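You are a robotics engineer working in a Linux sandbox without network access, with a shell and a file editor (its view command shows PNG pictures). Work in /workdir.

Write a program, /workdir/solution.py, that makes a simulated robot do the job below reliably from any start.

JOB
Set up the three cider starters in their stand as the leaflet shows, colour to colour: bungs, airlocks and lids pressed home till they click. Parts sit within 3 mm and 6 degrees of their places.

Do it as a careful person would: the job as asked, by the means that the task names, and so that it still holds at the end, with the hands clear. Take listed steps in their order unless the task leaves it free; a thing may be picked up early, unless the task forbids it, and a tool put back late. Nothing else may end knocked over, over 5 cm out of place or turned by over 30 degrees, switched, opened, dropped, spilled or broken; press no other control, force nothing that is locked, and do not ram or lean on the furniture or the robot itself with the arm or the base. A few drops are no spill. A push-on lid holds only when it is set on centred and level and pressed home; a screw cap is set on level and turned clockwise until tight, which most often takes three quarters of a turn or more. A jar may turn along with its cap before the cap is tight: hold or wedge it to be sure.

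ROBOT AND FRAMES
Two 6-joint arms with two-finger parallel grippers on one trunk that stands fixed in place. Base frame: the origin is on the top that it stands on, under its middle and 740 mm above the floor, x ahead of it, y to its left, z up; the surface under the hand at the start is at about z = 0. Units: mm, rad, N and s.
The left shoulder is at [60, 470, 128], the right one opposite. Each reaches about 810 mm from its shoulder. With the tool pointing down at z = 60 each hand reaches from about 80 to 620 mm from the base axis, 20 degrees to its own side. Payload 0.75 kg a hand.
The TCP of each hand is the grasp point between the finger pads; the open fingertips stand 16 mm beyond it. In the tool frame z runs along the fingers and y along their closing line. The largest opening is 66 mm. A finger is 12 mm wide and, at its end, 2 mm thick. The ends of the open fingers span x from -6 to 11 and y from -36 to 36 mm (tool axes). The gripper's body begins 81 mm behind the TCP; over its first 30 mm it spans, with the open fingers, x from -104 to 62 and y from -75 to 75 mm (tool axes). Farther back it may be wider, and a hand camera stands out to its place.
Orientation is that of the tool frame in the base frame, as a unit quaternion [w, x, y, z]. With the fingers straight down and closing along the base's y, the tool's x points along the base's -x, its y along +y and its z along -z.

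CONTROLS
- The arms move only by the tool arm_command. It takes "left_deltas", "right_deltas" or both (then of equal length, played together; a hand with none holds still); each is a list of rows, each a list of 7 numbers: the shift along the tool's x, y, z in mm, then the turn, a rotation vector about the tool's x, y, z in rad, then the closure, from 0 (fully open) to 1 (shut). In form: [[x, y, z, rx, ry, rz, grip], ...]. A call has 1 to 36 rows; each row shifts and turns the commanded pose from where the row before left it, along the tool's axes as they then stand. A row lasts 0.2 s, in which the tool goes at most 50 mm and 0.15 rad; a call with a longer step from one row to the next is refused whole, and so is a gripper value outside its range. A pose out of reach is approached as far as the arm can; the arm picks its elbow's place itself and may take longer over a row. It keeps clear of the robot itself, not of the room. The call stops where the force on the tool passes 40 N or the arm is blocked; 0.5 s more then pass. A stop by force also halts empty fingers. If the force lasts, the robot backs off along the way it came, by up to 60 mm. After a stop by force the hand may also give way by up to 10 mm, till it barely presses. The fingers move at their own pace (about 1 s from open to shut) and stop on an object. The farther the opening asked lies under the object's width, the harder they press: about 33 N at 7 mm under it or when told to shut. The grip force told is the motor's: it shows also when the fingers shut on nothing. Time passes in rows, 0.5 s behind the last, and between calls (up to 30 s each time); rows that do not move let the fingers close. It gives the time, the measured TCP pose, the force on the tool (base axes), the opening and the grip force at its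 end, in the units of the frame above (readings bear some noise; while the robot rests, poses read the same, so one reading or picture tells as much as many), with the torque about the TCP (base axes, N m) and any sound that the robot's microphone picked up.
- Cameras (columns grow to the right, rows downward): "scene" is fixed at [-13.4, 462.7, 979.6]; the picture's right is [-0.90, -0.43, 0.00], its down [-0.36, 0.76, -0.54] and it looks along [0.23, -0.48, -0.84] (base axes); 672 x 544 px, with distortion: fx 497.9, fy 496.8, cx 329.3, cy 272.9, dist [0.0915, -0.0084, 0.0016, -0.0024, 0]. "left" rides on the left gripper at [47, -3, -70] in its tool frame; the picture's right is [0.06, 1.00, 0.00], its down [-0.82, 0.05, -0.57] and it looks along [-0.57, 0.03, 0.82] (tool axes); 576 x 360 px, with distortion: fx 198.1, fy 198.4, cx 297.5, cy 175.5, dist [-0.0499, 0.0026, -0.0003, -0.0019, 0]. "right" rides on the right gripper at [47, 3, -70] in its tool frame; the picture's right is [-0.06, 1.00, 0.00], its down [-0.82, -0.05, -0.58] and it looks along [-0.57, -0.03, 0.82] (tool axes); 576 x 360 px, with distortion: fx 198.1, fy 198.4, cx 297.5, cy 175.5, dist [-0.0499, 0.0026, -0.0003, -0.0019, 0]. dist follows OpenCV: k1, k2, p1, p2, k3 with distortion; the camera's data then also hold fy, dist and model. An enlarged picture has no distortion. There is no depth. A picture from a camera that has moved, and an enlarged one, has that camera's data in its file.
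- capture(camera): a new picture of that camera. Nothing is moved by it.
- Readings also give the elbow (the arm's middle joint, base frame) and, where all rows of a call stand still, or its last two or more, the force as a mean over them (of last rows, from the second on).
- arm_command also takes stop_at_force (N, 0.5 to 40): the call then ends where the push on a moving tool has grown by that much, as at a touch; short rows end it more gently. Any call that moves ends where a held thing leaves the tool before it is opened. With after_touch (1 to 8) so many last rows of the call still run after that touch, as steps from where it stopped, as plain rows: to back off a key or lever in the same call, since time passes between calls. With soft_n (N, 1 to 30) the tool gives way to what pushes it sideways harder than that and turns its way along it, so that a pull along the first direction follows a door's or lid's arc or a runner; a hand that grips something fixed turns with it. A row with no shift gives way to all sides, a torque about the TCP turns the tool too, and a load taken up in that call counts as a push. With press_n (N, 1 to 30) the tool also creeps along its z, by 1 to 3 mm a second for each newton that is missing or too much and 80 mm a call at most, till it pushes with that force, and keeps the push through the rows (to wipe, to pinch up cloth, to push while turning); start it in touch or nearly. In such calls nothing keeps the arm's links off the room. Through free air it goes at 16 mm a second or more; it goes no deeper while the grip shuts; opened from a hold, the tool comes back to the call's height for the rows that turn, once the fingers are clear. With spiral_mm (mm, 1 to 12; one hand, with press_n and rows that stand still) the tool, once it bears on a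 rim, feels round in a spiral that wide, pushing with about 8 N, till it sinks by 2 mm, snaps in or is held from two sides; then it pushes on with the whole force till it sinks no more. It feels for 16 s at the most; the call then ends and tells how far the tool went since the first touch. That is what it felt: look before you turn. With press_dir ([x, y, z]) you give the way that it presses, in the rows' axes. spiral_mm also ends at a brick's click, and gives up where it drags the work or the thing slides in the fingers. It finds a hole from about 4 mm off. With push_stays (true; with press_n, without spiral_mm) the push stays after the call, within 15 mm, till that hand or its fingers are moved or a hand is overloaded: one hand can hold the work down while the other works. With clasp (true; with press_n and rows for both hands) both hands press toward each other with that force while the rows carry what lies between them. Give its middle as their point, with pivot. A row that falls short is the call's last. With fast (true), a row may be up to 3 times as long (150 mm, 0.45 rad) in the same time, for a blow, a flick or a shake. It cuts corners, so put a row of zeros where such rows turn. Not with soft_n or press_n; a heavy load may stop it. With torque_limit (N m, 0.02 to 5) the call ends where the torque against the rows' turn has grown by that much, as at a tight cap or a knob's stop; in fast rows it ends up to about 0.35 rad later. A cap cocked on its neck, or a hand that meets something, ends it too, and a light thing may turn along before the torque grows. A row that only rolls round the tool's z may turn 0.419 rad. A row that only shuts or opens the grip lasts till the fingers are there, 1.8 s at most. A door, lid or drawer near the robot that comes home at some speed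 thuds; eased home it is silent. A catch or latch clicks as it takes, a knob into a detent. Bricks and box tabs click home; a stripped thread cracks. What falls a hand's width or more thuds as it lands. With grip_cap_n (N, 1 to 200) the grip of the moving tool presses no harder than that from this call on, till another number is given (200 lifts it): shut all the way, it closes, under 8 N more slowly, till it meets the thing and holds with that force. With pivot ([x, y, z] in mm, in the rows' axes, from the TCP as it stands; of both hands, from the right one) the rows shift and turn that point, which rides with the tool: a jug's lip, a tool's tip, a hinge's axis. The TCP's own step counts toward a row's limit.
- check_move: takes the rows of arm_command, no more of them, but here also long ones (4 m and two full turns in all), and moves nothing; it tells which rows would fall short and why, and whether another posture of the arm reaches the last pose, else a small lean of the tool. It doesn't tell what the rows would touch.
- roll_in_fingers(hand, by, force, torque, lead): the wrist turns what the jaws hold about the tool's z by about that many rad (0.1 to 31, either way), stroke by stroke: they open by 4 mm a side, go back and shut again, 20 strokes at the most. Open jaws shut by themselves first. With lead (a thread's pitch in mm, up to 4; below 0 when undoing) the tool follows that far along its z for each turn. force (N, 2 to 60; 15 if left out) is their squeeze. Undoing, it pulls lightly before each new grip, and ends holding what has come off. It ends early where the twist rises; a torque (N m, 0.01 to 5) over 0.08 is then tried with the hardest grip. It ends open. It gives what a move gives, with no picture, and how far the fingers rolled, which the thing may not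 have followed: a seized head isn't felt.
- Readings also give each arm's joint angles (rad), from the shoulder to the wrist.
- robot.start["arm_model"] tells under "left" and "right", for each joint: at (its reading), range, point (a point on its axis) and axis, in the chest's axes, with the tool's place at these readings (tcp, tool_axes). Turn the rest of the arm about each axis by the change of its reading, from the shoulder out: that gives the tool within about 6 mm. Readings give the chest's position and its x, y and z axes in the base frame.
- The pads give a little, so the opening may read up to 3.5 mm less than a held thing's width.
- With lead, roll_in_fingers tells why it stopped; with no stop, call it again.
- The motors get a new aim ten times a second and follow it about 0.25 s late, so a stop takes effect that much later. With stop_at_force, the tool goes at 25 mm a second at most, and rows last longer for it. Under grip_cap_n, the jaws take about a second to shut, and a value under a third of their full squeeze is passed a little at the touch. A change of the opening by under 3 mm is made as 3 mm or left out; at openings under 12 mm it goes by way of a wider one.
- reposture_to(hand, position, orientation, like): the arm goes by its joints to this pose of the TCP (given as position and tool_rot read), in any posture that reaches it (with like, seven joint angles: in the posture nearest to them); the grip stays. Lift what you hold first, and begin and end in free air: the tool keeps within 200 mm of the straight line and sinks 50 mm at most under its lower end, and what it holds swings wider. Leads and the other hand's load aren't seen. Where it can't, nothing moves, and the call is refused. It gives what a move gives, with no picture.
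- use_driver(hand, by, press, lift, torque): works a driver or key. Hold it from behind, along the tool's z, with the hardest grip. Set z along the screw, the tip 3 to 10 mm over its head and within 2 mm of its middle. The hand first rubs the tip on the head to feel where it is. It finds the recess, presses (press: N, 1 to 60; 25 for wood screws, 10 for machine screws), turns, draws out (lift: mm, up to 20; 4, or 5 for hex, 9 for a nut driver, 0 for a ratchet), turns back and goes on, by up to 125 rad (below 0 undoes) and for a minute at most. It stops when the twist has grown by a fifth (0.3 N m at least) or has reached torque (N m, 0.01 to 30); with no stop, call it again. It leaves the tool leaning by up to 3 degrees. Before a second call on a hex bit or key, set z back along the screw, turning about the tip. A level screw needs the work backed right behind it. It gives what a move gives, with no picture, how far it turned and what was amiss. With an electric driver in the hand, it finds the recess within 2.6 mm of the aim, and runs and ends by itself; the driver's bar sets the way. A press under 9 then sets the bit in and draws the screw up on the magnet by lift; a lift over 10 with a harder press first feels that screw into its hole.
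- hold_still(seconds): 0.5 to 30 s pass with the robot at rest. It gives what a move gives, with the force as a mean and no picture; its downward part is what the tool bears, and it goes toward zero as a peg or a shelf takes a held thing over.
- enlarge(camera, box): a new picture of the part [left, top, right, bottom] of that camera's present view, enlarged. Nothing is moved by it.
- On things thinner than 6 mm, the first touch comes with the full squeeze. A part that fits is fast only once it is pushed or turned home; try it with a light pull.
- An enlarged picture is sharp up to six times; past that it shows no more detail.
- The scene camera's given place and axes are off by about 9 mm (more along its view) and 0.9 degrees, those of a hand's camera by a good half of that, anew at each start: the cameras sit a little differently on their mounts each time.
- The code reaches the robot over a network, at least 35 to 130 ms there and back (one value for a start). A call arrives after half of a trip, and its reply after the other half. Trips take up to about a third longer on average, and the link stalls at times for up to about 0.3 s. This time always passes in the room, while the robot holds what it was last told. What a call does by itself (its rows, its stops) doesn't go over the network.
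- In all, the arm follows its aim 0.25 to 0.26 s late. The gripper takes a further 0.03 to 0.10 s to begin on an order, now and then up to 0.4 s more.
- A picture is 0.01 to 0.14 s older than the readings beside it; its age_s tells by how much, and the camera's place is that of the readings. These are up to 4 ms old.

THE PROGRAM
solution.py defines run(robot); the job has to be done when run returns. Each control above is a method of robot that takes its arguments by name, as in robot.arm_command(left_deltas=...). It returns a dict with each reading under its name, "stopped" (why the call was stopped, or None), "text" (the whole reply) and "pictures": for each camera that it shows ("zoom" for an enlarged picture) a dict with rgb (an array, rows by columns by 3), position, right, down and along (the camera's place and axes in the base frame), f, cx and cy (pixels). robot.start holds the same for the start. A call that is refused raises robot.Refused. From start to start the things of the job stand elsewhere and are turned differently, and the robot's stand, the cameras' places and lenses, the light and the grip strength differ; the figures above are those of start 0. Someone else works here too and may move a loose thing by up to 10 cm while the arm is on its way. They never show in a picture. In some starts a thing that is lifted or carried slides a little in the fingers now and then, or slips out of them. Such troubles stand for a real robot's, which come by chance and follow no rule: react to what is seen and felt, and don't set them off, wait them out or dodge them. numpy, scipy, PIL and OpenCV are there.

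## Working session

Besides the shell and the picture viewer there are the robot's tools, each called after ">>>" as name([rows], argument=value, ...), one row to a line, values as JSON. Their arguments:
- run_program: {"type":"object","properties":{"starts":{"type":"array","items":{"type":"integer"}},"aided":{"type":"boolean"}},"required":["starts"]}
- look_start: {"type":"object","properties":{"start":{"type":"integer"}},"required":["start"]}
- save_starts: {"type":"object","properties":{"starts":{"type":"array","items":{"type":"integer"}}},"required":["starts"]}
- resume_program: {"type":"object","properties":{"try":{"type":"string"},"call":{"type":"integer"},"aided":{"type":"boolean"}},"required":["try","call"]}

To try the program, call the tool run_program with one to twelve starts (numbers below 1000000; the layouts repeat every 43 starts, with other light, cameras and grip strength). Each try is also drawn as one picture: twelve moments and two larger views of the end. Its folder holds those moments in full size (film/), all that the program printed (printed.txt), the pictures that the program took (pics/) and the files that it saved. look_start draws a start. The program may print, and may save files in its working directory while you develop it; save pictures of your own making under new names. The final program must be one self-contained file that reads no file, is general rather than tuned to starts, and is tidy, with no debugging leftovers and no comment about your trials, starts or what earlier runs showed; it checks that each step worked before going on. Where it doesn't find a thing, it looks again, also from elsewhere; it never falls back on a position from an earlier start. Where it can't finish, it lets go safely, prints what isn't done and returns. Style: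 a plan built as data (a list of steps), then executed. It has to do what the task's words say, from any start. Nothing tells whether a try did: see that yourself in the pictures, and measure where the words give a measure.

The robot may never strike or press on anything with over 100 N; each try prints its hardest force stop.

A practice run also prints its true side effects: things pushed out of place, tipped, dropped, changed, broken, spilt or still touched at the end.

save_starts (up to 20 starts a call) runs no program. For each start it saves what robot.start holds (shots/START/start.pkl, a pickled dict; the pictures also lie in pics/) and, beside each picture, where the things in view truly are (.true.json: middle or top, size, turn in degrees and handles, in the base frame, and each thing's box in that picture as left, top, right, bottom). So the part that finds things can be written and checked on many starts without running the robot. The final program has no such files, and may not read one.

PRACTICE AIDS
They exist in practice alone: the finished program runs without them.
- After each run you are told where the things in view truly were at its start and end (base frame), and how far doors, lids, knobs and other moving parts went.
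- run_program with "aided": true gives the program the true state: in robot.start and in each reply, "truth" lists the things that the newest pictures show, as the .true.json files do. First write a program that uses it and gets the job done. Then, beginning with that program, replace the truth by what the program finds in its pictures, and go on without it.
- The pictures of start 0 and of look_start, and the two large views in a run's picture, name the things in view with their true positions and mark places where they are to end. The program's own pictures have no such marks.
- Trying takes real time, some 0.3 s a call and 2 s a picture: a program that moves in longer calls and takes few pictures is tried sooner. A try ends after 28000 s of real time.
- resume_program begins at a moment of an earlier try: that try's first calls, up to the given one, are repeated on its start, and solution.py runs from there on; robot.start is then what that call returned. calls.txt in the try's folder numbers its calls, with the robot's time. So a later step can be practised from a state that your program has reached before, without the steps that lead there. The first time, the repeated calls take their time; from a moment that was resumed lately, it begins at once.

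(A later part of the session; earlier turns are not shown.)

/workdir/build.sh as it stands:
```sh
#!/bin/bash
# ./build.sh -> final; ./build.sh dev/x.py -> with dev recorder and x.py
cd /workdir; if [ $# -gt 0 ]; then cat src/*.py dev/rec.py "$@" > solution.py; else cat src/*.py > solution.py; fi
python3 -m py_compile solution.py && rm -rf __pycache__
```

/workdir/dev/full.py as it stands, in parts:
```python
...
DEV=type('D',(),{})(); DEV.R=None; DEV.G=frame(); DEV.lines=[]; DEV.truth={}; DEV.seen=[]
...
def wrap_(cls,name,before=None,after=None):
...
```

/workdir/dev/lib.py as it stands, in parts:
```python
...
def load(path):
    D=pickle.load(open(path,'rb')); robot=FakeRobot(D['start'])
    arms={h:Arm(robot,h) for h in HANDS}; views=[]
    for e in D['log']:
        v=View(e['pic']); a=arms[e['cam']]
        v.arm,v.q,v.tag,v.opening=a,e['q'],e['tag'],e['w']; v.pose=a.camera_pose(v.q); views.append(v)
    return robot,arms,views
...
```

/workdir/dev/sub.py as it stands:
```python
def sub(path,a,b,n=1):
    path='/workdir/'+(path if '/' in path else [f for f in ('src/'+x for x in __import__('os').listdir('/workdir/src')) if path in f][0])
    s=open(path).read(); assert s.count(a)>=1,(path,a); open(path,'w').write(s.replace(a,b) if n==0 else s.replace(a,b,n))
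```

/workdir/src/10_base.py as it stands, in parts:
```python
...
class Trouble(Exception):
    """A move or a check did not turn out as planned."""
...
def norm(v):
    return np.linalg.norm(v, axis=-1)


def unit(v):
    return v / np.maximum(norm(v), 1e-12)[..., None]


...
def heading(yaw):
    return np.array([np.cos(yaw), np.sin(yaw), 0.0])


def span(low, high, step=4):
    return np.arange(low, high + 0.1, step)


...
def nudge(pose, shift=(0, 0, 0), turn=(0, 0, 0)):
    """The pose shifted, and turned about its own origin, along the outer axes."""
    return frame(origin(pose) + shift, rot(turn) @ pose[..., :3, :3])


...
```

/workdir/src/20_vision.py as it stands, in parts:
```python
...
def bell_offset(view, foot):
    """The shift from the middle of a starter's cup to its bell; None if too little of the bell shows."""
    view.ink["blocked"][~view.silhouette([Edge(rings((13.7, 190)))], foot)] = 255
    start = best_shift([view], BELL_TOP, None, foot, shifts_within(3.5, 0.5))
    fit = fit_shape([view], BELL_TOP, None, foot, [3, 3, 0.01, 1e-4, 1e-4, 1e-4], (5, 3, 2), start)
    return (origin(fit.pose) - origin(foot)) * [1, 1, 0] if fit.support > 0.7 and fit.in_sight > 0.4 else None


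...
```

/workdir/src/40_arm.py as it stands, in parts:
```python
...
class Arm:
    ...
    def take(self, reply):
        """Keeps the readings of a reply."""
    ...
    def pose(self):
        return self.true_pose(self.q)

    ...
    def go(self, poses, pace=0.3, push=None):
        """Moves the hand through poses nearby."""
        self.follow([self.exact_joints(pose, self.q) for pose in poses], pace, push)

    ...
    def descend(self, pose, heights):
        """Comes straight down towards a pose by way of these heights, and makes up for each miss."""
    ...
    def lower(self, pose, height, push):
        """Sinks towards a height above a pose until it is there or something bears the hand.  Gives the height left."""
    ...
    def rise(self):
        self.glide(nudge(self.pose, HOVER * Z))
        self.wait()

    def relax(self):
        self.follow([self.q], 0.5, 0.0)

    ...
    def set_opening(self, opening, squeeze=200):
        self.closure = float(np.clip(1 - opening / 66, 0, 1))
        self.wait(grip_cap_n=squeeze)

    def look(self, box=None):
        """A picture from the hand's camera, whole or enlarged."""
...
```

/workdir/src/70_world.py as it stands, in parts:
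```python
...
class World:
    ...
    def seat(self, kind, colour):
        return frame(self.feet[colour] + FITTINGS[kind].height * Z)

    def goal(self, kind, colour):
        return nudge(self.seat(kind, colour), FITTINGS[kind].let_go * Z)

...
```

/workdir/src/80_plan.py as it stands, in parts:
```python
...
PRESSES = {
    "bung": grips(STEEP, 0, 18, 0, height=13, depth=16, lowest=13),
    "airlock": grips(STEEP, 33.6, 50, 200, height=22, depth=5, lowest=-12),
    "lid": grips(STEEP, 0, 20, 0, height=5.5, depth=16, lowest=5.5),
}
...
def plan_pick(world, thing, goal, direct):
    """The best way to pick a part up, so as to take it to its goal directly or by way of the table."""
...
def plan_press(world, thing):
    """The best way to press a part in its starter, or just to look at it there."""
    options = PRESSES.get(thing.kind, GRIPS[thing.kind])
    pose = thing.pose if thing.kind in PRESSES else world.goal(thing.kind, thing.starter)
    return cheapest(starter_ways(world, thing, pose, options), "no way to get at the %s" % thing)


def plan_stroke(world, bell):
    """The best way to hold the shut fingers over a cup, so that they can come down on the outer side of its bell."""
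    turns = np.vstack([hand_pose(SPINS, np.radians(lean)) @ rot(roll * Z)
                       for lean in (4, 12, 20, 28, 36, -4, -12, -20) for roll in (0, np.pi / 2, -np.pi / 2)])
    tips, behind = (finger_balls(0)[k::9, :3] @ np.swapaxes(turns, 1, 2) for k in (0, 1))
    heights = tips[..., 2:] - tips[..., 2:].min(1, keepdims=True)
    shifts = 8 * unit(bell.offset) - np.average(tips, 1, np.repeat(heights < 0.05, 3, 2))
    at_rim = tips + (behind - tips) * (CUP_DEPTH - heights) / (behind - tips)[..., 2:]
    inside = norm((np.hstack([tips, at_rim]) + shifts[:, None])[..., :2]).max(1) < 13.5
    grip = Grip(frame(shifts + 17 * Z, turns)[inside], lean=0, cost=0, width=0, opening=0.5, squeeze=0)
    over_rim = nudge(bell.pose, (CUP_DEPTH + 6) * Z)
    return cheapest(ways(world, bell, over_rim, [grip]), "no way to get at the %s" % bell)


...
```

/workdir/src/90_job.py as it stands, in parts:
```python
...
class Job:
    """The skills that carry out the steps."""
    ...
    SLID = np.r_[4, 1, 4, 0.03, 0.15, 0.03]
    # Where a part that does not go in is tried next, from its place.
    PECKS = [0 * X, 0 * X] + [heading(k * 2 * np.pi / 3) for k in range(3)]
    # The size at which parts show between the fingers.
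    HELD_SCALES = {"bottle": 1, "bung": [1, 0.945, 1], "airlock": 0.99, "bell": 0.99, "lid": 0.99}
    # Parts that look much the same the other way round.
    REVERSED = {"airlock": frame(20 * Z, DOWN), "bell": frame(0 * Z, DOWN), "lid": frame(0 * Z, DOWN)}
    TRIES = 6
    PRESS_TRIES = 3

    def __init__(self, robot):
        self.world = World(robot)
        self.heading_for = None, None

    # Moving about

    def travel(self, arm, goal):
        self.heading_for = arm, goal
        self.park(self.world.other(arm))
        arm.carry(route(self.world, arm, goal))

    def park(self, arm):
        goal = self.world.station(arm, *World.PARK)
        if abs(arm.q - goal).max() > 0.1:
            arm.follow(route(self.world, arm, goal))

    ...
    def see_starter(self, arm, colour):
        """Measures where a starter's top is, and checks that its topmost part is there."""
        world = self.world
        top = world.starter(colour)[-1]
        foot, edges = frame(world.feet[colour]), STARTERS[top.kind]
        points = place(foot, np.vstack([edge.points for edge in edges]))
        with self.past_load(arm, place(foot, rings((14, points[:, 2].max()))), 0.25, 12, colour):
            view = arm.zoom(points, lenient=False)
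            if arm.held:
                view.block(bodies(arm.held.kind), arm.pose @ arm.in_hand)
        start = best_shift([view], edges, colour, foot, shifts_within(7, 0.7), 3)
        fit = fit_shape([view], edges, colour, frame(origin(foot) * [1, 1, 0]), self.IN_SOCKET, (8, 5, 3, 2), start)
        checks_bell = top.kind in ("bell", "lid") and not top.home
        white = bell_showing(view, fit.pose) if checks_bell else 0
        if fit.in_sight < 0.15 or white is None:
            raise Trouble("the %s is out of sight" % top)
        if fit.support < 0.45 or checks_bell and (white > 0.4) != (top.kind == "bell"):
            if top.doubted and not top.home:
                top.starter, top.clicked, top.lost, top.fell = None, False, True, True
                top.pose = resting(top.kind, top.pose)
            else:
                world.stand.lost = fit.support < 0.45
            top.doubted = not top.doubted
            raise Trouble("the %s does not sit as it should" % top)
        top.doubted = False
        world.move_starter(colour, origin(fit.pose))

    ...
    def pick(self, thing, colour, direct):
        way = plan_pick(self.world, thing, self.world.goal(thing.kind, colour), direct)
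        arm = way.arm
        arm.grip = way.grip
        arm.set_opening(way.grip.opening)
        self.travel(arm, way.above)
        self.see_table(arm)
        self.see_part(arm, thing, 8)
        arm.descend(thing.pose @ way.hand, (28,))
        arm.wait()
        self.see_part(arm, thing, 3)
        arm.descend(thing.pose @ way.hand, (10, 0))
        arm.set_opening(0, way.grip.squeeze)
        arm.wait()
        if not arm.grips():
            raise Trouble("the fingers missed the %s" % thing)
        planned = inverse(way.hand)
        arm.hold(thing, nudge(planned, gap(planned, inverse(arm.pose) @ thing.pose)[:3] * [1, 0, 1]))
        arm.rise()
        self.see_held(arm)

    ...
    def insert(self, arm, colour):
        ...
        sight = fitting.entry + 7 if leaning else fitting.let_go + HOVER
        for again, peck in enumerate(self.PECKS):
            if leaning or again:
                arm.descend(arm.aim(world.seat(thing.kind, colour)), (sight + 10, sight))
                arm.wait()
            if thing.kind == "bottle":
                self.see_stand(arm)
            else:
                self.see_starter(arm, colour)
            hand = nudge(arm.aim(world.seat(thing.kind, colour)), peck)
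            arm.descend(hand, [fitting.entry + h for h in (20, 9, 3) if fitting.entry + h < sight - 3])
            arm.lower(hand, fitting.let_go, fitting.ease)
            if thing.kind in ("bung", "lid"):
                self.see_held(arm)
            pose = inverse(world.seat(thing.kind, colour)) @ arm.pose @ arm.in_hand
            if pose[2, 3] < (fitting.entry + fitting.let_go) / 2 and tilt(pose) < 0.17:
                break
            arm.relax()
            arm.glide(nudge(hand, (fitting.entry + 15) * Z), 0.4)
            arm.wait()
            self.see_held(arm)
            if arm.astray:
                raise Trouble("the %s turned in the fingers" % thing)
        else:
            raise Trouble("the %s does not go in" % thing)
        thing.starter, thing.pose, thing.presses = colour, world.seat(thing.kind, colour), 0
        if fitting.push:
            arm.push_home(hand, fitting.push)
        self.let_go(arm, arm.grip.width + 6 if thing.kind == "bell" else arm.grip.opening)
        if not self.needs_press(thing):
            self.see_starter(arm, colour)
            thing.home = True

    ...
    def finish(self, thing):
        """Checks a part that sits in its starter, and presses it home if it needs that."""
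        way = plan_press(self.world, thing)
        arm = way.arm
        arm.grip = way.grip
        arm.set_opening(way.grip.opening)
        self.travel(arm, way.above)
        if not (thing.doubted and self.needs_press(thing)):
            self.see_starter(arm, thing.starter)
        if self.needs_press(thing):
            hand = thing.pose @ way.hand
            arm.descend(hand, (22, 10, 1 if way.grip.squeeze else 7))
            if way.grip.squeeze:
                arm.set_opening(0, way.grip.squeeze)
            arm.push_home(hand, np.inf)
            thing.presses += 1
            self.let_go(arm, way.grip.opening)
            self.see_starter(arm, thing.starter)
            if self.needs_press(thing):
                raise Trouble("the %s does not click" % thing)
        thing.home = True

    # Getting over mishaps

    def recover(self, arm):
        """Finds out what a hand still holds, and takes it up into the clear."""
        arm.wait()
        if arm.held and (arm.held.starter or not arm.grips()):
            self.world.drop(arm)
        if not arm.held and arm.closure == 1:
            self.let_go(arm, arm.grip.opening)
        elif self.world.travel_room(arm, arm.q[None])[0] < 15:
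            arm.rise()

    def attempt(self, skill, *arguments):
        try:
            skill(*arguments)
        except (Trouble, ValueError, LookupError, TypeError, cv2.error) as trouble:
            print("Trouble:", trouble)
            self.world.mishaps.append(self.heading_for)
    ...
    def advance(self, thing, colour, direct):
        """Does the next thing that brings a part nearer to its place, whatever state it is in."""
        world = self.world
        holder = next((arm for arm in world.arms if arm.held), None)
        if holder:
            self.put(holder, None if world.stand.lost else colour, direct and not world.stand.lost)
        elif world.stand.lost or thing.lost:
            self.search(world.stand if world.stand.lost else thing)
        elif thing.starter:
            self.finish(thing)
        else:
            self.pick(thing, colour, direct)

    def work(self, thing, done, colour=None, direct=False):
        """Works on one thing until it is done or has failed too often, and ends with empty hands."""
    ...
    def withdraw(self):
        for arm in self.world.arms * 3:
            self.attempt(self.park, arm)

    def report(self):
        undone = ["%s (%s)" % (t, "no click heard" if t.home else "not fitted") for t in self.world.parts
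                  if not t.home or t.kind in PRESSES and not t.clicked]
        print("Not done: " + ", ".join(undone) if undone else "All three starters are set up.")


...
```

```bash
cd /workdir && cat src/70_world.py
```

```text
# ------------------------------------------------------------------- world

@dataclass(eq=False)
class Thing:
    kind: str
    colour: str = None
    pose: np.ndarray = None   # where it was last seen
    lost: bool = True
    fell: bool = False        # so it may rest in any way
    elusive: bool = False     # a search has missed it, so it may lean on something
    starter: str = None       # the colour of the starter in which it sits
    doubted: bool = False     # the last look did not find it there
    offset: np.ndarray = None  # of a bell from the middle of its cup
    presses: int = 0
    clicked: bool = False
    home: bool = False

    def __str__(self):
        return self.kind if self.colour in (None, "white") else "%s %s" % (self.colour, self.kind)

    def found(self, pose):
        self.pose, self.lost = pose, False


def resting(kind, pose):
    """The nearest pose in which a thing of this kind rests on the table."""
    degrees, z = min(RESTS[kind], key=lambda rest: abs(rest[0] - np.degrees(tilt(pose))))
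    along = axis(pose) if 0 < degrees < 180 else np.cross(pose[:3, 1], Z)
    return frame([pose[0, 3], pose[1, 3], z], rot(np.arctan2(along[1], along[0]) * Z) @ rot(np.radians(degrees) * Y))


def underside(kind, pose):
    return place(pose, surface(kind))[:, 2].min()


def propped(kind, pose, turn, eye):
    """A resting pose tipped up by a turn, and moved towards the eye until it is clear of the table."""
    pose, sight = pose @ frame(rotation=rot(turn * Y)), eye - origin(pose)
    return nudge(pose, sight / sight[2] * max(-underside(kind, pose), 0))


def apart(a, b):
    """How far two poses are apart, seen from above."""
    return norm((origin(a) - origin(b))[:2])


def finds(views, needed, doubt=(1.5, 0.01)):
    """What the views show of the small parts: for each kind and colour a list of (score, view, fit)."""
    found = {}
    for view in views:
        for score, kind, colour, fit in small_parts(view, doubt):
            if score > needed:
                found.setdefault((kind, colour), []).append((score, view, fit))
    return found


def clusters(found, radius):
    """Groups finds (score, view, fit) by place, the best supported group first."""
    while found:
        spots = np.array([origin(fit.pose)[:2] for _, _, fit in found])
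        near = norm(spots[:, None] - spots) < radius
        weights = np.array([score for score, _, _ in found]) ** 6
        members = near[np.argmax(near @ weights)]
        yield sorted((f for f, member in zip(found, members) if member), key=lambda f: -f[0])
        found = [f for f, member in zip(found, members) if not member]


class World:
    """What is known of the things and the room, and the looking that finds it out."""

    # Hand poses, for the left arm and mirrored for the right one: bearing and distance from the
    # shoulder, height, and the hand's yaw, lean and sideways tip.
    PARK = (0.2, 250, 250, 0, 0, 0)
    SURVEY = [(0.4, 280, 230, -0.6, -0.4, -0.2), (0.3, 250, 290, -1.5, 0.4, -0.2), (0.5, 420, 280, -1.3, 0.4, 0),
              (1.6, 290, 230, -2.1, -0.2, -0.2), (1.1, 440, 280, -1.2, -0.6, -0.2), (0.8, 480, 260, 2.1, -0.5, 0.2),
              (0.8, 410, 280, 1.7, -0.5, -0.1), (0.15, 250, 270, 1.1, 0.3, 0), (0.3, 260, 260, 0.7, -0.3, 0)]
    SCATTER = (0.3, 50, 15, 0.6, 0.15, 0.1)
    WALL_HEIGHT = 290
    FINGER_BOX = (168, 90, 428, 252)
    ON_TABLE = np.r_[100, 100, 0.1, 1e-3, 1e-3, 0.5]

    def __init__(self, robot):
        self.arms = [Arm(robot, name) for name in HANDS]
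        self.fixtures = self.stand, self.holder, self.leaflet = [Thing("stand"), Thing("holder"), Thing("leaflet")]
        self.parts = [Thing(kind, "white" if kind == "bell" else colour) for kind in KINDS for colour in COLOURS]
        self.body = [("mast", frame())] + [("base", frame(arm.chain.shoulder * [1, 1, 0])) for arm in self.arms]
        self.walls = np.array([660.0, 600.0, -560.0])
        self.sightings = []
        self.feet = {}
        self.imagined = []
        self.mishaps = []
        self.random = np.random.default_rng(0)

    def other(self, arm):
        return self.arms[self.arms.index(arm) - 1]

    @staticmethod
    def station(arm, bearing, reach, height, yaw, lean, tip):
        s = -arm.side
        pose = frame(arm.chain.shoulder * [1, 1, 0] + reach * heading(s * bearing) + height * Z,
                     hand_pose(s * (bearing + yaw), lean) @ rot(s * tip * X))
        return arm.joints(pose)

    # The first look round

    def first_survey(self):
        views = []
        for arm in self.arms:
            self.visit(arm, self.PARK)
        for scatter in (0, 0.3):
            for arm in [arm for arm in self.arms if not self.calibrated(arm)]:
                views += self.look_round(arm, self.scattered(scatter))
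            self.first_calibration(views)
            if all(self.calibrated(arm) for arm in self.arms):
                break
        self.find_walls(views)
        for thing in self.fixtures:
            self.find_fixture(views, thing)
        self.find_bottles(views)
        self.find_small_parts(views)

    def scattered(self, scatter):
        return self.SURVEY + scatter * self.random.normal(size=np.shape(self.SURVEY)) * self.SCATTER

    def look_round(self, arm, spots):
        fingers = 0
        for spot in spots:
            self.visit(arm, spot)
            yield arm.look()
            if fingers < 2:
                fingers += self.see_fingers(arm)
        self.visit(arm, self.PARK)

    def calibrated(self, arm):
        agreeing = [s.in_hand for s in self.sightings if s.arm is arm and s.error < 4]
        return any(agreeing) and len(agreeing) >= 12

    def visit(self, arm, spot):
        with suppress(Trouble):
            arm.follow([self.station(arm, *spot)])
        arm.wait()

    def see_fingers(self, arm):
        """Finds the open fingers in the hand's own picture, which tells where its camera sits."""
        view = arm.look(self.FINGER_BOX)
        view.pose = arm.camera_in_hand()
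        edges = finger_edges(arm.opening)
        shifts = grid(span(-18, 18, 1.5), span(-18, 18, 1.5), span(-16, 16, 8))
        guess = best_shift([view], edges, None, frame(), shifts, 4)
        fit = fit_shape([view], edges, None, guess, [5, 5, 8, 0.02, 0.02, 0.03], (12, 8, 5, 3, 2))
        if fit.support > 0.85:
            self.sightings.append(Sighting(view, Landmark(frame(), np.r_[[0.1] * 3, [1e-3] * 3], False), fit, True))
        return fit.support > 0.85

    def first_calibration(self, views):
        """Calibrates the arms on the small parts: first roughly on the coloured ones, then on all."""
        fingers = [s for s in self.sightings if s.in_hand]
        rough, fine = ((8, 0.05), 90, (60, 40, 25, 15, 10, 7, 5, 4, 3)), ((2, 0.015), 15, (6, 4, 3, 3))
        for doubt, radius, limits in (rough, fine):
            self.sightings = list(fingers)
            for (kind, _), found in finds(views, 0.7, doubt).items():
                count = 1 if kind != "bell" else 3 if radius < 50 else 0
                for group in list(clusters(found, radius))[:count]:
                    landmark = Landmark(resting(kind, group[0][2].pose), self.ON_TABLE)
                    self.sightings += [Sighting(view, landmark, fit) for _, view, fit in group]
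            calibrate(self.arms, self.sightings, limits)
            for view in views:
                view.pose = view.arm.camera_pose(view.q)

    def find_walls(self, views):
        table = cv2.blur(top_view(views, ["table"], 0)["table"], (5, 5))
        xs, ys = TABLE
        ahead = np.percentile(table[:, abs(ys) < 560], 75, axis=1) < 0.6
        beside = np.percentile(table[(xs > 200) & (xs < 620)], 60, axis=0) < 0.6
        self.walls = np.array([min(xs[ahead & (xs > 600)], default=xs[-1]),
                               min(ys[beside & (ys > 540)], default=ys[-1]),
                               max(ys[beside & (ys < -540)], default=ys[0])])

    def find_fixture(self, views, thing):
        """Looks for the stand, the holder or the leaflet anywhere in the views."""
        pose = match(views, *PATTERNS[thing.kind])
        if pose is not None:
            thing.found(resting(thing.kind, pose))
            if thing is self.stand:
                spread = [5, 5, 0.1, 1e-3, 1e-3, 0.05]
                self.move_stand(fit_shape(facing(views, thing.pose), OUTLINES["stand"], None, thing.pose, spread).pose)

    def missing(self, kind, colour):
        return next((t for t in self.parts if t.lost and (t.kind, t.colour) == (kind, colour)), None)

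    def find_bottles(self, views):
        for _, colour, pose in bottles(views):
            thing = self.missing("bottle", colour)
            if thing and not self.taken("bottle", pose, 20):
                thing.found(pose)

    def find_small_parts(self, views):
        groups = [(sum(f[0] ** 6 for f in group), key, group)
                  for key, found in finds(views, 0.55).items() for group in clusters(found, 15)]
        for weight, (kind, colour), group in sorted(groups, key=lambda g: -g[0]):
            thing, pose = self.missing(kind, colour), resting(kind, group[0][2].pose)
            if thing and weight > 0.08 and not self.taken(kind, pose):
                fit = fit_shape([f[1] for f in group], OUTLINES[kind], colour, pose, self.ON_TABLE, (3, 2))
                thing.found(resting(kind, fit.pose))

    # Keeping track of things

    def standing(self):
        """The things that have a place and are not in a hand."""
        held = [arm.held for arm in self.arms]
        return [t for t in self.fixtures + self.parts if t.pose is not None and t not in held]

    def taken(self, kind, pose, margin=5):
        """Whether something is known to be where a thing seems to be, other than what it may have pushed away."""
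        light = KINDS[1:] if kind == "bottle" else ()
        others = [t for t in self.standing() if not t.lost and t.kind not in ("leaflet", *light)]
        return any(distance(t.kind, t.pose, origin(pose)) < margin for t in others)

    def pushed_away(self, thing):
        """The loose parts that cannot be where they were, since this thing is there now."""
        return [t for t in self.parts if t is not thing and not t.lost and not t.starter
                and distance(thing.kind, thing.pose, place(t.pose, surface(t.kind))).min() < -4]

    def notice_moves(self, view):
        """Follows the loose small parts that a view shows at new places, and gives them."""
        moved = []
        seen = [(kind, colour, fit) for score, kind, colour, fit in small_parts(view)
                if score > 0.75 and norm(view.local(origin(fit.pose))) < 300]
        for kind, colour, fit in seen:
            gone = [t for t in self.standing() if (t.kind, t.colour) == (kind, colour) and not t.starter and not t.fell
                    and apart(t.pose, fit.pose) < 130 and all(apart(t.pose, other.pose) > 12 for _, _, other in seen)]
            if gone and not self.taken(kind, fit.pose):
                moved.append(min(gone, key=lambda t: apart(t.pose, fit.pose)))
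                moved[-1].found(resting(kind, fit.pose))
        return moved

    def lookouts(self, thing):
        """Where to look for a lost thing from, as (arm, joint readings); those facing its last place come first."""
        found = []
        for arm in self.arms:
            for spot in np.vstack([self.scattered(1) for _ in range(4)]):
                q = self.station(arm, *spot)
                if arm.chain.room(q) > 0.1 and self.clearance(arm, q, 66) > 25:
                    cost = self.random.random() * (1 + 150 * len(self.mishaps))
                    if thing.pose is not None:
                        local = origin(inverse(arm.camera_pose(q)) @ thing.pose)
                        cost += norm(local) + 500 * norm(unit(local) - unit(np.array([0, -0.35, 1])))
                    found.append((cost, arm, q))
        return [f[1:] for f in sorted(found, key=lambda f: f[0])[:12]]

    def suspects(self, view, thing):
        """The pixels that show a lost part's colour and nothing known, the nearest to its last place first."""
        ink = view.ink["juice" if thing.kind == "bottle" else thing.colour].copy()
        for kind, pose in self.obstacles():
            ink[cv2.dilate(np.uint8(view.silhouette(bodies(kind), pose)), np.ones((5, 5))) > 0] = 0
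        back, left, right = self.walls
        found = [(0 if thing.pose is None else apart(thing.pose, frame(spot)), middle)
                 for _, middle, spot, area in patches(view, ink)
                 if 120 < area < 9000 and TABLE[0][0] < spot[0] < back and right < spot[1] < left]
        return [middle for _, middle in sorted(found, key=lambda f: f[0])[:3]]

    def drop(self, arm):
        """Notes that a part has left the hand: into a starter that was waiting for it, or to somewhere unknown."""
        thing, pose, arm.held = arm.held, arm.pose @ arm.in_hand, None
        for colour in COLOURS:
            waiting = thing.colour in (colour, "white") and len(self.starter(colour)) == KINDS.index(thing.kind)
            if waiting and apart(pose, self.seat(thing.kind, colour)) < 12:
                thing.starter, thing.pose, thing.doubted = colour, self.seat(thing.kind, colour), True
        if not thing.starter:
            thing.pose, thing.lost, thing.fell = resting(thing.kind, pose), True, True

    # The starters

    def move_stand(self, pose):
        self.stand.found(pose)
        for colour, x in SOCKETS.items():
            self.move_starter(colour, place(pose, np.array([[x, 4, -16]]))[0])

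    def move_starter(self, colour, foot):
        self.feet[colour] = foot
        for thing in self.starter(colour):
            thing.pose = self.seat(thing.kind, colour)

    def starter(self, colour):
        """The parts that sit in one socket, from the bottom up."""
        return [thing for thing in self.parts if thing.starter == colour]

    def seat(self, kind, colour):
        return frame(self.feet[colour] + FITTINGS[kind].height * Z)

    def goal(self, kind, colour):
        return nudge(self.seat(kind, colour), FITTINGS[kind].let_go * Z)

    @contextmanager
    def imagine(self, kind, colours):
        """For a while, takes the earlier steps as done, and this one for these colours."""
        self.imagined = [(k, self.seat(k, colour)) for k in KINDS[:KINDS.index(kind) + 1]
                         for colour in (colours if k == kind else COLOURS)]
        yield
        self.imagined = []

    # Clearance

    def obstacles(self, ignore=()):
        found = self.imagined + self.body
        for thing in self.standing():
            if thing is self.leaflet:
                found += [("leaflet", thing.pose @ frame(rotation=rot(LEAFLET_LEAN * Y))),
                          ("prop", thing.pose @ frame(85 * X))]
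            elif thing is self.stand and thing.lost:
                found.append(("lost stand", thing.pose))
            elif not thing.lost and thing not in ignore:
                found.append((thing.kind, thing.pose))
        return found

    def room_for(self, points, radii, ignore=()):
        """The least distance of each set of balls from the walls and the things, up to 60 mm."""
        x, y, z = np.moveaxis(points, -1, 0)
        low_walls = np.maximum(np.minimum(self.walls[0] - x, y - self.walls[2]), z - self.WALL_HEIGHT)
        room = np.minimum(np.minimum(low_walls, self.walls[1] - y) + 10, 60.0 + radii)
        for kind, pose in self.obstacles(ignore):
            size = max(norm(np.array(size)) + abs(height) for size, height in SOLIDS[kind])
            near = (abs(x - pose[0, 3]) < size + 70) & (abs(y - pose[1, 3]) < size + 70) & (z < pose[2, 3] + size + 70)
            room[near] = np.minimum(room[near], distance(kind, pose, points[near]))
        return (room - radii).min(-1)

    def clearance(self, arm, q, opening, ignore=()):
        """How clear of the table and the things an arm is at the joint readings q."""
        points, radii = arm_balls(arm, q, opening)
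        height = (points[..., 2] - radii).min(-1)
        return np.minimum.reduce([self.room_for(points, radii, ignore), 3.5 * height, height + 5])

    def body_room(self, arm, q, opening):
        """How clear of the robot's own body an arm is by its uncalibrated readings, which the robot goes by."""
        points, radii = arm_balls(arm, q, opening, 0 * arm.errors)
        return np.min([(distance(kind, pose, points) - radii).min(-1) for kind, pose in self.body], 0)

    def travel_room(self, arm, q):
        """How clear an arm and its load are, also of the other arm; below zero where a bottle would tip."""
        room = self.clearance(arm, q, arm.opening)
        other = self.other(arm)
        (points, radii), (far, sizes) = ((p[..., -len(HAND_BALLS) - 7::2, :], r[-len(HAND_BALLS) - 7::2])
                                         for p, r in (arm_balls(arm, q, 0), arm_balls(other, other.q, 0)))
        room = np.minimum(room, (norm(points[..., None, :] - far) - radii[:, None] - sizes).min((-1, -2)) - 60)
        if arm.held:
            pose = arm.true_pose(q) @ arm.in_hand
            points = place(pose, surface(arm.held.kind))
            room = np.minimum.reduce([room, self.room_for(points, 0), points[..., 2].min(-1)])
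            if arm.held.kind == "bottle":
                room[tilt(pose) > max(0.25, 1.2 * tilt(arm.pose @ arm.in_hand))] = -100
        return room

    def misgivings(self, arm, q):
        """A cost for joint readings near those of a try that went wrong."""
        return sum(2 * ramp(-abs(q - at).max(-1), -0.6, -0.2) for who, at in self.mishaps if who is arm)
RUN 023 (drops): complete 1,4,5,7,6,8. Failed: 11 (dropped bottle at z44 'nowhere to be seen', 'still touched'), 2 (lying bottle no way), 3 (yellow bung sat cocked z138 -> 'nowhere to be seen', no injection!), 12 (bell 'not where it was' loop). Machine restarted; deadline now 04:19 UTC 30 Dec
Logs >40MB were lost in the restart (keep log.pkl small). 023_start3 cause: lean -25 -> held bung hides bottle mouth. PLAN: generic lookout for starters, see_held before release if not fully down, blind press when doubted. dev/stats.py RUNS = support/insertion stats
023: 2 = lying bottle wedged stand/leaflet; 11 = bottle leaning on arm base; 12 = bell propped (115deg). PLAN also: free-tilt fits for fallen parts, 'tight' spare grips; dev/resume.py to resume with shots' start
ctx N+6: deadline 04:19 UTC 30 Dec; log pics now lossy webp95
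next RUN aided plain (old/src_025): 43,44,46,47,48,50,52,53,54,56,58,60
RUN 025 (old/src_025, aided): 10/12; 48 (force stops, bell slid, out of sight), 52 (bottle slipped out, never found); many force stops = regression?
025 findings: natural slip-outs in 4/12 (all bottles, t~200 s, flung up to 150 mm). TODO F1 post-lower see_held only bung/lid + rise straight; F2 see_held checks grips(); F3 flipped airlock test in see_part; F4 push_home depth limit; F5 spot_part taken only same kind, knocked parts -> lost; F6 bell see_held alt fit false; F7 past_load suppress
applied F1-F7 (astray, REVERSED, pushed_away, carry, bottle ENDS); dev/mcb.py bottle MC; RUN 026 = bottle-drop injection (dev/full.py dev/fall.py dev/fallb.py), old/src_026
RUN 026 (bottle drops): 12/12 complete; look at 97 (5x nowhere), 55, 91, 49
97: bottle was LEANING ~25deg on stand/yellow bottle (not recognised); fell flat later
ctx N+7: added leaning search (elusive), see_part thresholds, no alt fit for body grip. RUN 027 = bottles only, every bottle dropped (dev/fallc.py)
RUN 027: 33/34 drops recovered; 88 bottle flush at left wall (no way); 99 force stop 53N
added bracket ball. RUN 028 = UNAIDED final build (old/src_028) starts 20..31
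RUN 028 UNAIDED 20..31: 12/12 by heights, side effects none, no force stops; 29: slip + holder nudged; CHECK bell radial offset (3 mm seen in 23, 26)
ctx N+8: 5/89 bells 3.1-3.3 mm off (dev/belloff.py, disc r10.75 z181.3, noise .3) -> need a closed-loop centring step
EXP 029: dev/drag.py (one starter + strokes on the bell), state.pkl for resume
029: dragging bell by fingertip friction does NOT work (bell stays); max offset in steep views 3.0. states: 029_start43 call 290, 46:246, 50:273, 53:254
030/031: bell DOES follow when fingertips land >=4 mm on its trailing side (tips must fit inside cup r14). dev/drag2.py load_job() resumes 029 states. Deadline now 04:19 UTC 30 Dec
```

```bash
cd /workdir && ls runs | tail -30; for d in runs/031_*; do echo $d; cat $d/printed.txt | cut -c1-150 | head -20; done; cat /tmp/s1.py
```

```text
027_start86
027_start87
027_start88
027_start90
027_start92
027_start93
027_start94
027_start95
027_start96
027_start97
027_start98
027_start99
028_start20
028_start21
028_start22
028_start23
028_start24
028_start25
028_start26
028_start27
028_start28
028_start29
028_start30
028_start31
029_start43
029_start46
029_start50
029_start53
030_start43
031_start46
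runs/031_start46
lean 25 left
d 2.1 dir -138 back 4 push 1 got [1.7 1.2] left -0.9 at [-4.3  0.9] moved [1.8 1.1] [2.1 0.6]
d 1.3 dir  -71 back 6 push 1 got [0.1 1.2] left -0.8 at [-6.5 -0.4] moved [2.8 1.8] [2.9 3.5]
d 1.7 dir  -26 back 4 push 2.5 got [-0.9  0.5] left -1.1 at [-2.4 -0.1] moved [ 7.5 -1.7] [ 8.  -1.7]
d 2.7 dir  -15 back 6 push 2.5 got [ 0.2 -0. ] left 3.1 at [-5.6  0.6] moved [ 4.2 -0.1] [ 4.6 -0.4]
d 2.5 dir  -16 back 4 push 1 got [0.1 0. ] left 2.0 at [-5.6 -0.3] moved [ 3.6 -0. ] [ 5.  -0.2]
d 2.4 dir  -15 back 6 push 1 got [ 0.1 -0. ] left 3.3 at [-5.8 -0.4] moved [ 3.6 -1. ] [ 2.7 -2.5]
d 2.3 dir  -17 back 4 push 2.5 got [ 0.1 -0. ] left 2.2 at [-6.8 -0.2] moved [2.7 0. ] [1.9 1.1]
d 2.2 dir  -18 back 6 push 2.5 got [-0.5  0.2] left 3.5 at [-7.8 -0.2] moved [ 2.2 -0. ] [2.6 1.1]
d 2.7 dir  -13 back 4 push 1 got [ 0.2 -0. ] left 2.4 at [-5.   0.3] moved [1.8 0.4] [2.  0.9]
d 2.5 dir  -14 back 6 push 1 got [ 0.1 -0.1] left 3.2 at [-7.7 -0.3] moved [1.8 0.2] [1.8 0.7]
d 2.4 dir  -16 back 4 push 2.5 got [0.3 0. ] left 2.3 at [-5.3 -0.3] moved [ 3.1 -0.4] [4.9 0.1]
d 2.1 dir  -15 back 6 push 2.5 got [ 0.2 -0. ] left 2.8 at [-6.6 -1.4] moved [ 5.5 -0.1] [ 6.6 -0. ]
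d 1.9 dir  -17 back 4 push 1 got [0.1 0. ] left 1.4 at [-4.9  0.4] moved [1.8 0.1] [ 2.7 -0.5]
d 1.8 dir  -17 back 6 push 1 got [-0.  0.] left 2.5 at [-9.   0.7] moved [2.3 0.6] [2.6 0.7]
d 1.8 dir  -15 back 4 push 2.5 got [-0.2  0.2] left -1.1 at [-1.9  0.5] moved [ 3.6 -0.7] [4.7 0.2]
d 2.0 dir  -10 back 6 push 2.5 got [-0.  -0.1] left 2.3 at [-5.8  0.4] moved [ 6.7 -0.4] [6.7 0. ]
calls 205 t 518.0
exec(open('/workdir/dev/simplan.py').read().split("def sim(")[0])
def one(st):
    job,w=world_of(st); out=[]
    for kind in KINDS[:4]:
        for c in COLOURS:
            t=job.part_for(kind,c); t.starter=c; t.pose=w.seat(kind,c); t.lost=False
    for t in w.parts:
        if t.kind=='bell':
            s=''
            for a in range(0,360,45):
                t.offset=2.6*heading(np.radians(a+7))
                try:
                    way=plan_stroke(w,t); s+=' %s%2.0f(%.0f)'%(way.arm.name[0],180-np.degrees(tilt(way.hand)),way.cost)
                except Trouble: s+='   --- '
            out.append('%2d %-12s'%(st,origin(t.pose)[:2].round(0))+s)
    return '\n'.join(out)
from multiprocessing import Pool
with Pool(2) as p:
    for r in p.imap(one,range(20)): print(r,flush=True)
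```

```bash
cd /workdir && cat dev/sub.py && python3 - <<'E'
exec(open('/workdir/dev/sub.py').read())
sub('job','''    PRESS_TRIES = 3
''','''    PRESS_TRIES = 3
    STROKE_TRIES = 5
    OFF_CENTRE = 2.2    # a bell farther than this from the middle of its cup is drawn back
''')
sub('job','''        top.doubted = False
        world.move_starter''','''        if checks_bell and top.kind == "bell":
            top.offset = bell_offset(view, fit.pose)
        top.doubted = False
        world.move_starter''')
sub('job','''        thing.starter, thing.pose, thing.presses = colour, world.seat(thing.kind, colour), 0
''','''        thing.starter, thing.pose, thing.touches = colour, world.seat(thing.kind, colour), 0
''')
sub('job','''            self.see_starter(arm, colour)
            thing.home = True

    def needs_press(self, thing):
        thing.clicked |= any(arm.clicked for arm in self.world.arms)
        return thing.kind in PRESSES and not thing.clicked and thing.presses < self.PRESS_TRIES

    def finish(self, thing):
        """Checks a part that sits in its starter, and presses it home if it needs that."""
        way = plan_press(self.world, thing)
        arm = way.arm
        arm.grip = way.grip
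        arm.set_opening(way.grip.opening)
        self.travel(arm, way.above)
''','''            self.see_starter(arm, colour)
            thing.home = thing.kind != "bell" or thing.offset is not None and not self.needs_stroke(thing)

    def needs_press(self, thing):
        thing.clicked |= any(arm.clicked for arm in self.world.arms)
        return thing.kind in PRESSES and not thing.clicked and thing.touches < self.PRESS_TRIES

    def needs_stroke(self, thing):
        return thing.offset is not None and norm(thing.offset) > self.OFF_CENTRE and thing.touches < self.STROKE_TRIES

    def finish(self, thing):
        """Checks a part that sits in its starter, and presses it home if it needs that."""
        way = plan_press(self.world, thing)
        arm = self.approach(way)
''')
sub('job','''            thing.presses += 1
''','''            thing.touches += 1
''')
sub('job','''                raise Trouble("the %s does not click" % thing)
        thing.home = True
''','''                raise Trouble("the %s does not click" % thing)
        thing.home = not self.needs_stroke(thing)

    def centre(self, bell):
        """Draws a bell towards the middle of its cup with the fingertips."""
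        bell.touches += 1
        way, offset = plan_stroke(self.world, bell), bell.offset
        arm = self.approach(way)
        self.see_starter(arm, bell.starter)
        hand = bell.pose @ way.hand
        arm.descend(hand, (30, 14, 4))
        arm.lower(hand, -4, 1.0)
        arm.go([nudge(arm.pose, -0.85 * offset)], 0.3, 1.0)
        arm.relax()
        arm.go([nudge(arm.pose, 4 * Z)], 0.05)
        arm.go([nudge(arm.pose, 10 * Z)])
        arm.rise()
        self.see_starter(arm, bell.starter)
        bell.home = bell.offset is not None and not self.needs_stroke(bell)
''')
sub('job','''        elif thing.starter:
            self.finish(thing)
''','''        elif thing.starter and self.needs_stroke(thing) and not thing.doubted:
            self.centre(thing)
        elif thing.starter:
            self.finish(thing)
''')
sub('job','''        way = plan_pick(self.world, thing, self.world.goal(thing.kind, colour), direct)
        arm = way.arm
        arm.grip = way.grip
        arm.set_opening(way.grip.opening)
        self.travel(arm, way.above)
''','''        way = plan_pick(self.world, thing, self.world.goal(thing.kind, colour), direct)
        arm = self.approach(way)
''')
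sub('job','''    def park(self, arm):''','''    def approach(self, way):
        """Brings an empty hand over a part, ready for its grip.  Gives the arm."""
        way.arm.grip = way.grip
        way.arm.set_opening(way.grip.opening)
        self.travel(way.arm, way.above)
        return way.arm

    def park(self, arm):''')
sub('world','''    presses: int = 0
''','''    touches: int = 0          # how often it has been pressed or stroked in its starter
''')
E
grep -n "presses" src/*.py dev/*.py | head
```

```text
def sub(path,a,b,n=1):
    path='/workdir/'+(path if '/' in path else [f for f in ('src/'+x for x in __import__('os').listdir('/workdir/src')) if path in f][0])
    s=open(path).read(); assert s.count(a)>=1,(path,a); open(path,'w').write(s.replace(a,b) if n==0 else s.replace(a,b,n))
src/90_job.py:299:        """Checks a part that sits in its starter, and presses it home if it needs that."""
```

```bash
cd /workdir && python3 - <<'E'
exec(open('/workdir/dev/sub.py').read())
sub('plan','for lean in (4, 12, 20, 28, 36, -4, -12, -20) for roll','for lean in span(-20, 52, 8) for roll')
sub('job','''        undone = ["%s (%s)" % (t, "no click heard" if t.home else "not fitted") for t in self.world.parts
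                  if not t.home or t.kind in PRESSES and not t.clicked]
''','''        undone = ["%s (%s)" % (thing, fault) for thing in self.world.parts if (fault := thing.fault())]
''')
sub('world','''        self.pose, self.lost = pose, False
''','''        self.pose, self.lost = pose, False

    def fault(self):
        """What keeps a part from counting as fitted, if anything."""
        if not self.home:
            return "not fitted"
        if self.kind in PRESSES and not self.clicked:
            return "no click heard"
        if self.offset is not None and norm(self.offset) > 3:
            return "off centre"
        return None
''')
E
python3 --version
cat > dev/cen.py <<'E'

# ---- experiment: push a bell outwards, then let the real job centre it
def load_job(robot):
    run = next(r for r in __import__('glob').glob('/workdir/runs/029_*') if abs(pickle.load(open(r + '/state.pkl', 'rb'))['arms'][0]['opening'] - robot.start['left_gripper_width']) < 1
               and abs(pickle.load(open(r + '/log.pkl', 'rb'))['log'][pickle.load(open(r + '/state.pkl', 'rb'))['n'] - 1]['reply']['t'] - robot.start['t']) < 3)
    S = pickle.load(open(run + '/state.pkl', 'rb')); now = robot.start
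    robot.start = pickle.load(open(run + '/log.pkl', 'rb'))['start']
    job = Job(robot); w = job.world
    for a, s in zip(w.arms, S['arms']): a.__dict__.update(s); a.take(now)
    for t, s in zip(w.fixtures + w.parts, S['things']): t.__dict__.update(s)
    w.feet, w.walls, DEV.G = S['feet'], S['walls'], S['G']
    return job
_centre = Job.centre
def centre(job, bell):
    before = bell.offset; DEV.left = None
    _centre(job, bell); arm = job.heading_for[0]; u = -unit(before); M = np.array([u, np.cross(Z, u)])
    if DEV.fake: print('  out', end=' '); before = DEV.real
    print('d %.1f' % norm(before), 'dir %4.0f' % np.degrees(np.arctan2(*(arm.pose[:3, :2].T @ u)[::-1])), arm.name[0], 'lean %.0f/%.0f' % tuple(np.degrees(np.arcsin(arm.pose[2, :2]))), 'left %.1f' % DEV.left,
          None if bell.offset is None else 'got %s now %.1f' % ((M @ (bell.offset - before)).round(1), norm(bell.offset)))
Job.centre = centre
wrap_(Arm, 'lower', None, lambda s, r, *a: setattr(DEV, 'left', r))
def _run(robot):
    job = load_job(robot); world = job.world; rng = np.random.default_rng(3); DEV.limit = 30
    bell = next(t for t in world.parts if t.kind == 'bell' and t.starter)
    for a in world.arms: a.look()
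    bell.home = False; job.finish(bell)
    for k in range(5):
        u = heading(k * 2.5 + 0.4); DEV.fake = True
        for _ in range(3):
            DEV.real = bell.offset if bell.offset is not None else 0 * X
            if DEV.real @ u > 1.5 and norm(DEV.real) > 2.4: break
            bell.offset, bell.home = -4.5 * u, False
            job.attempt(job.centre, bell)
        DEV.fake = False; bell.touches = 0; bell.home = False
        job.work(bell, lambda: bell.home, bell.starter, True)
        print('ROUND', k, 'strokes', bell.touches, 'end', None if bell.offset is None else round(norm(bell.offset), 1))
    job.withdraw()
E
./build.sh dev/full.py dev/cen.py; export OMP_NUM_THREADS=1 OPENBLAS_NUM_THREADS=1; time python3 /tmp/s1.py | grep -e '---'
```

```text
Python 3.13.15
 1 [446.  -9.]    ---    ---    ---    ---    ---    ---    ---    --- 
 5 [379.  -9.]  r20(5) r20(5) r20(5) r20(3) r20(3) l20(8)   ---  r20(5)
 6 [424.  12.]    ---    ---    ---    ---    ---    ---    ---    --- 
17 [407.   1.]    ---    ---    ---    ---    ---    ---    ---    --- 
19 [447.  35.]    ---    ---    ---    ---    ---    ---    ---    --- 
real	0m9.211s
user	0m17.110s
sys	0m0.125s
```

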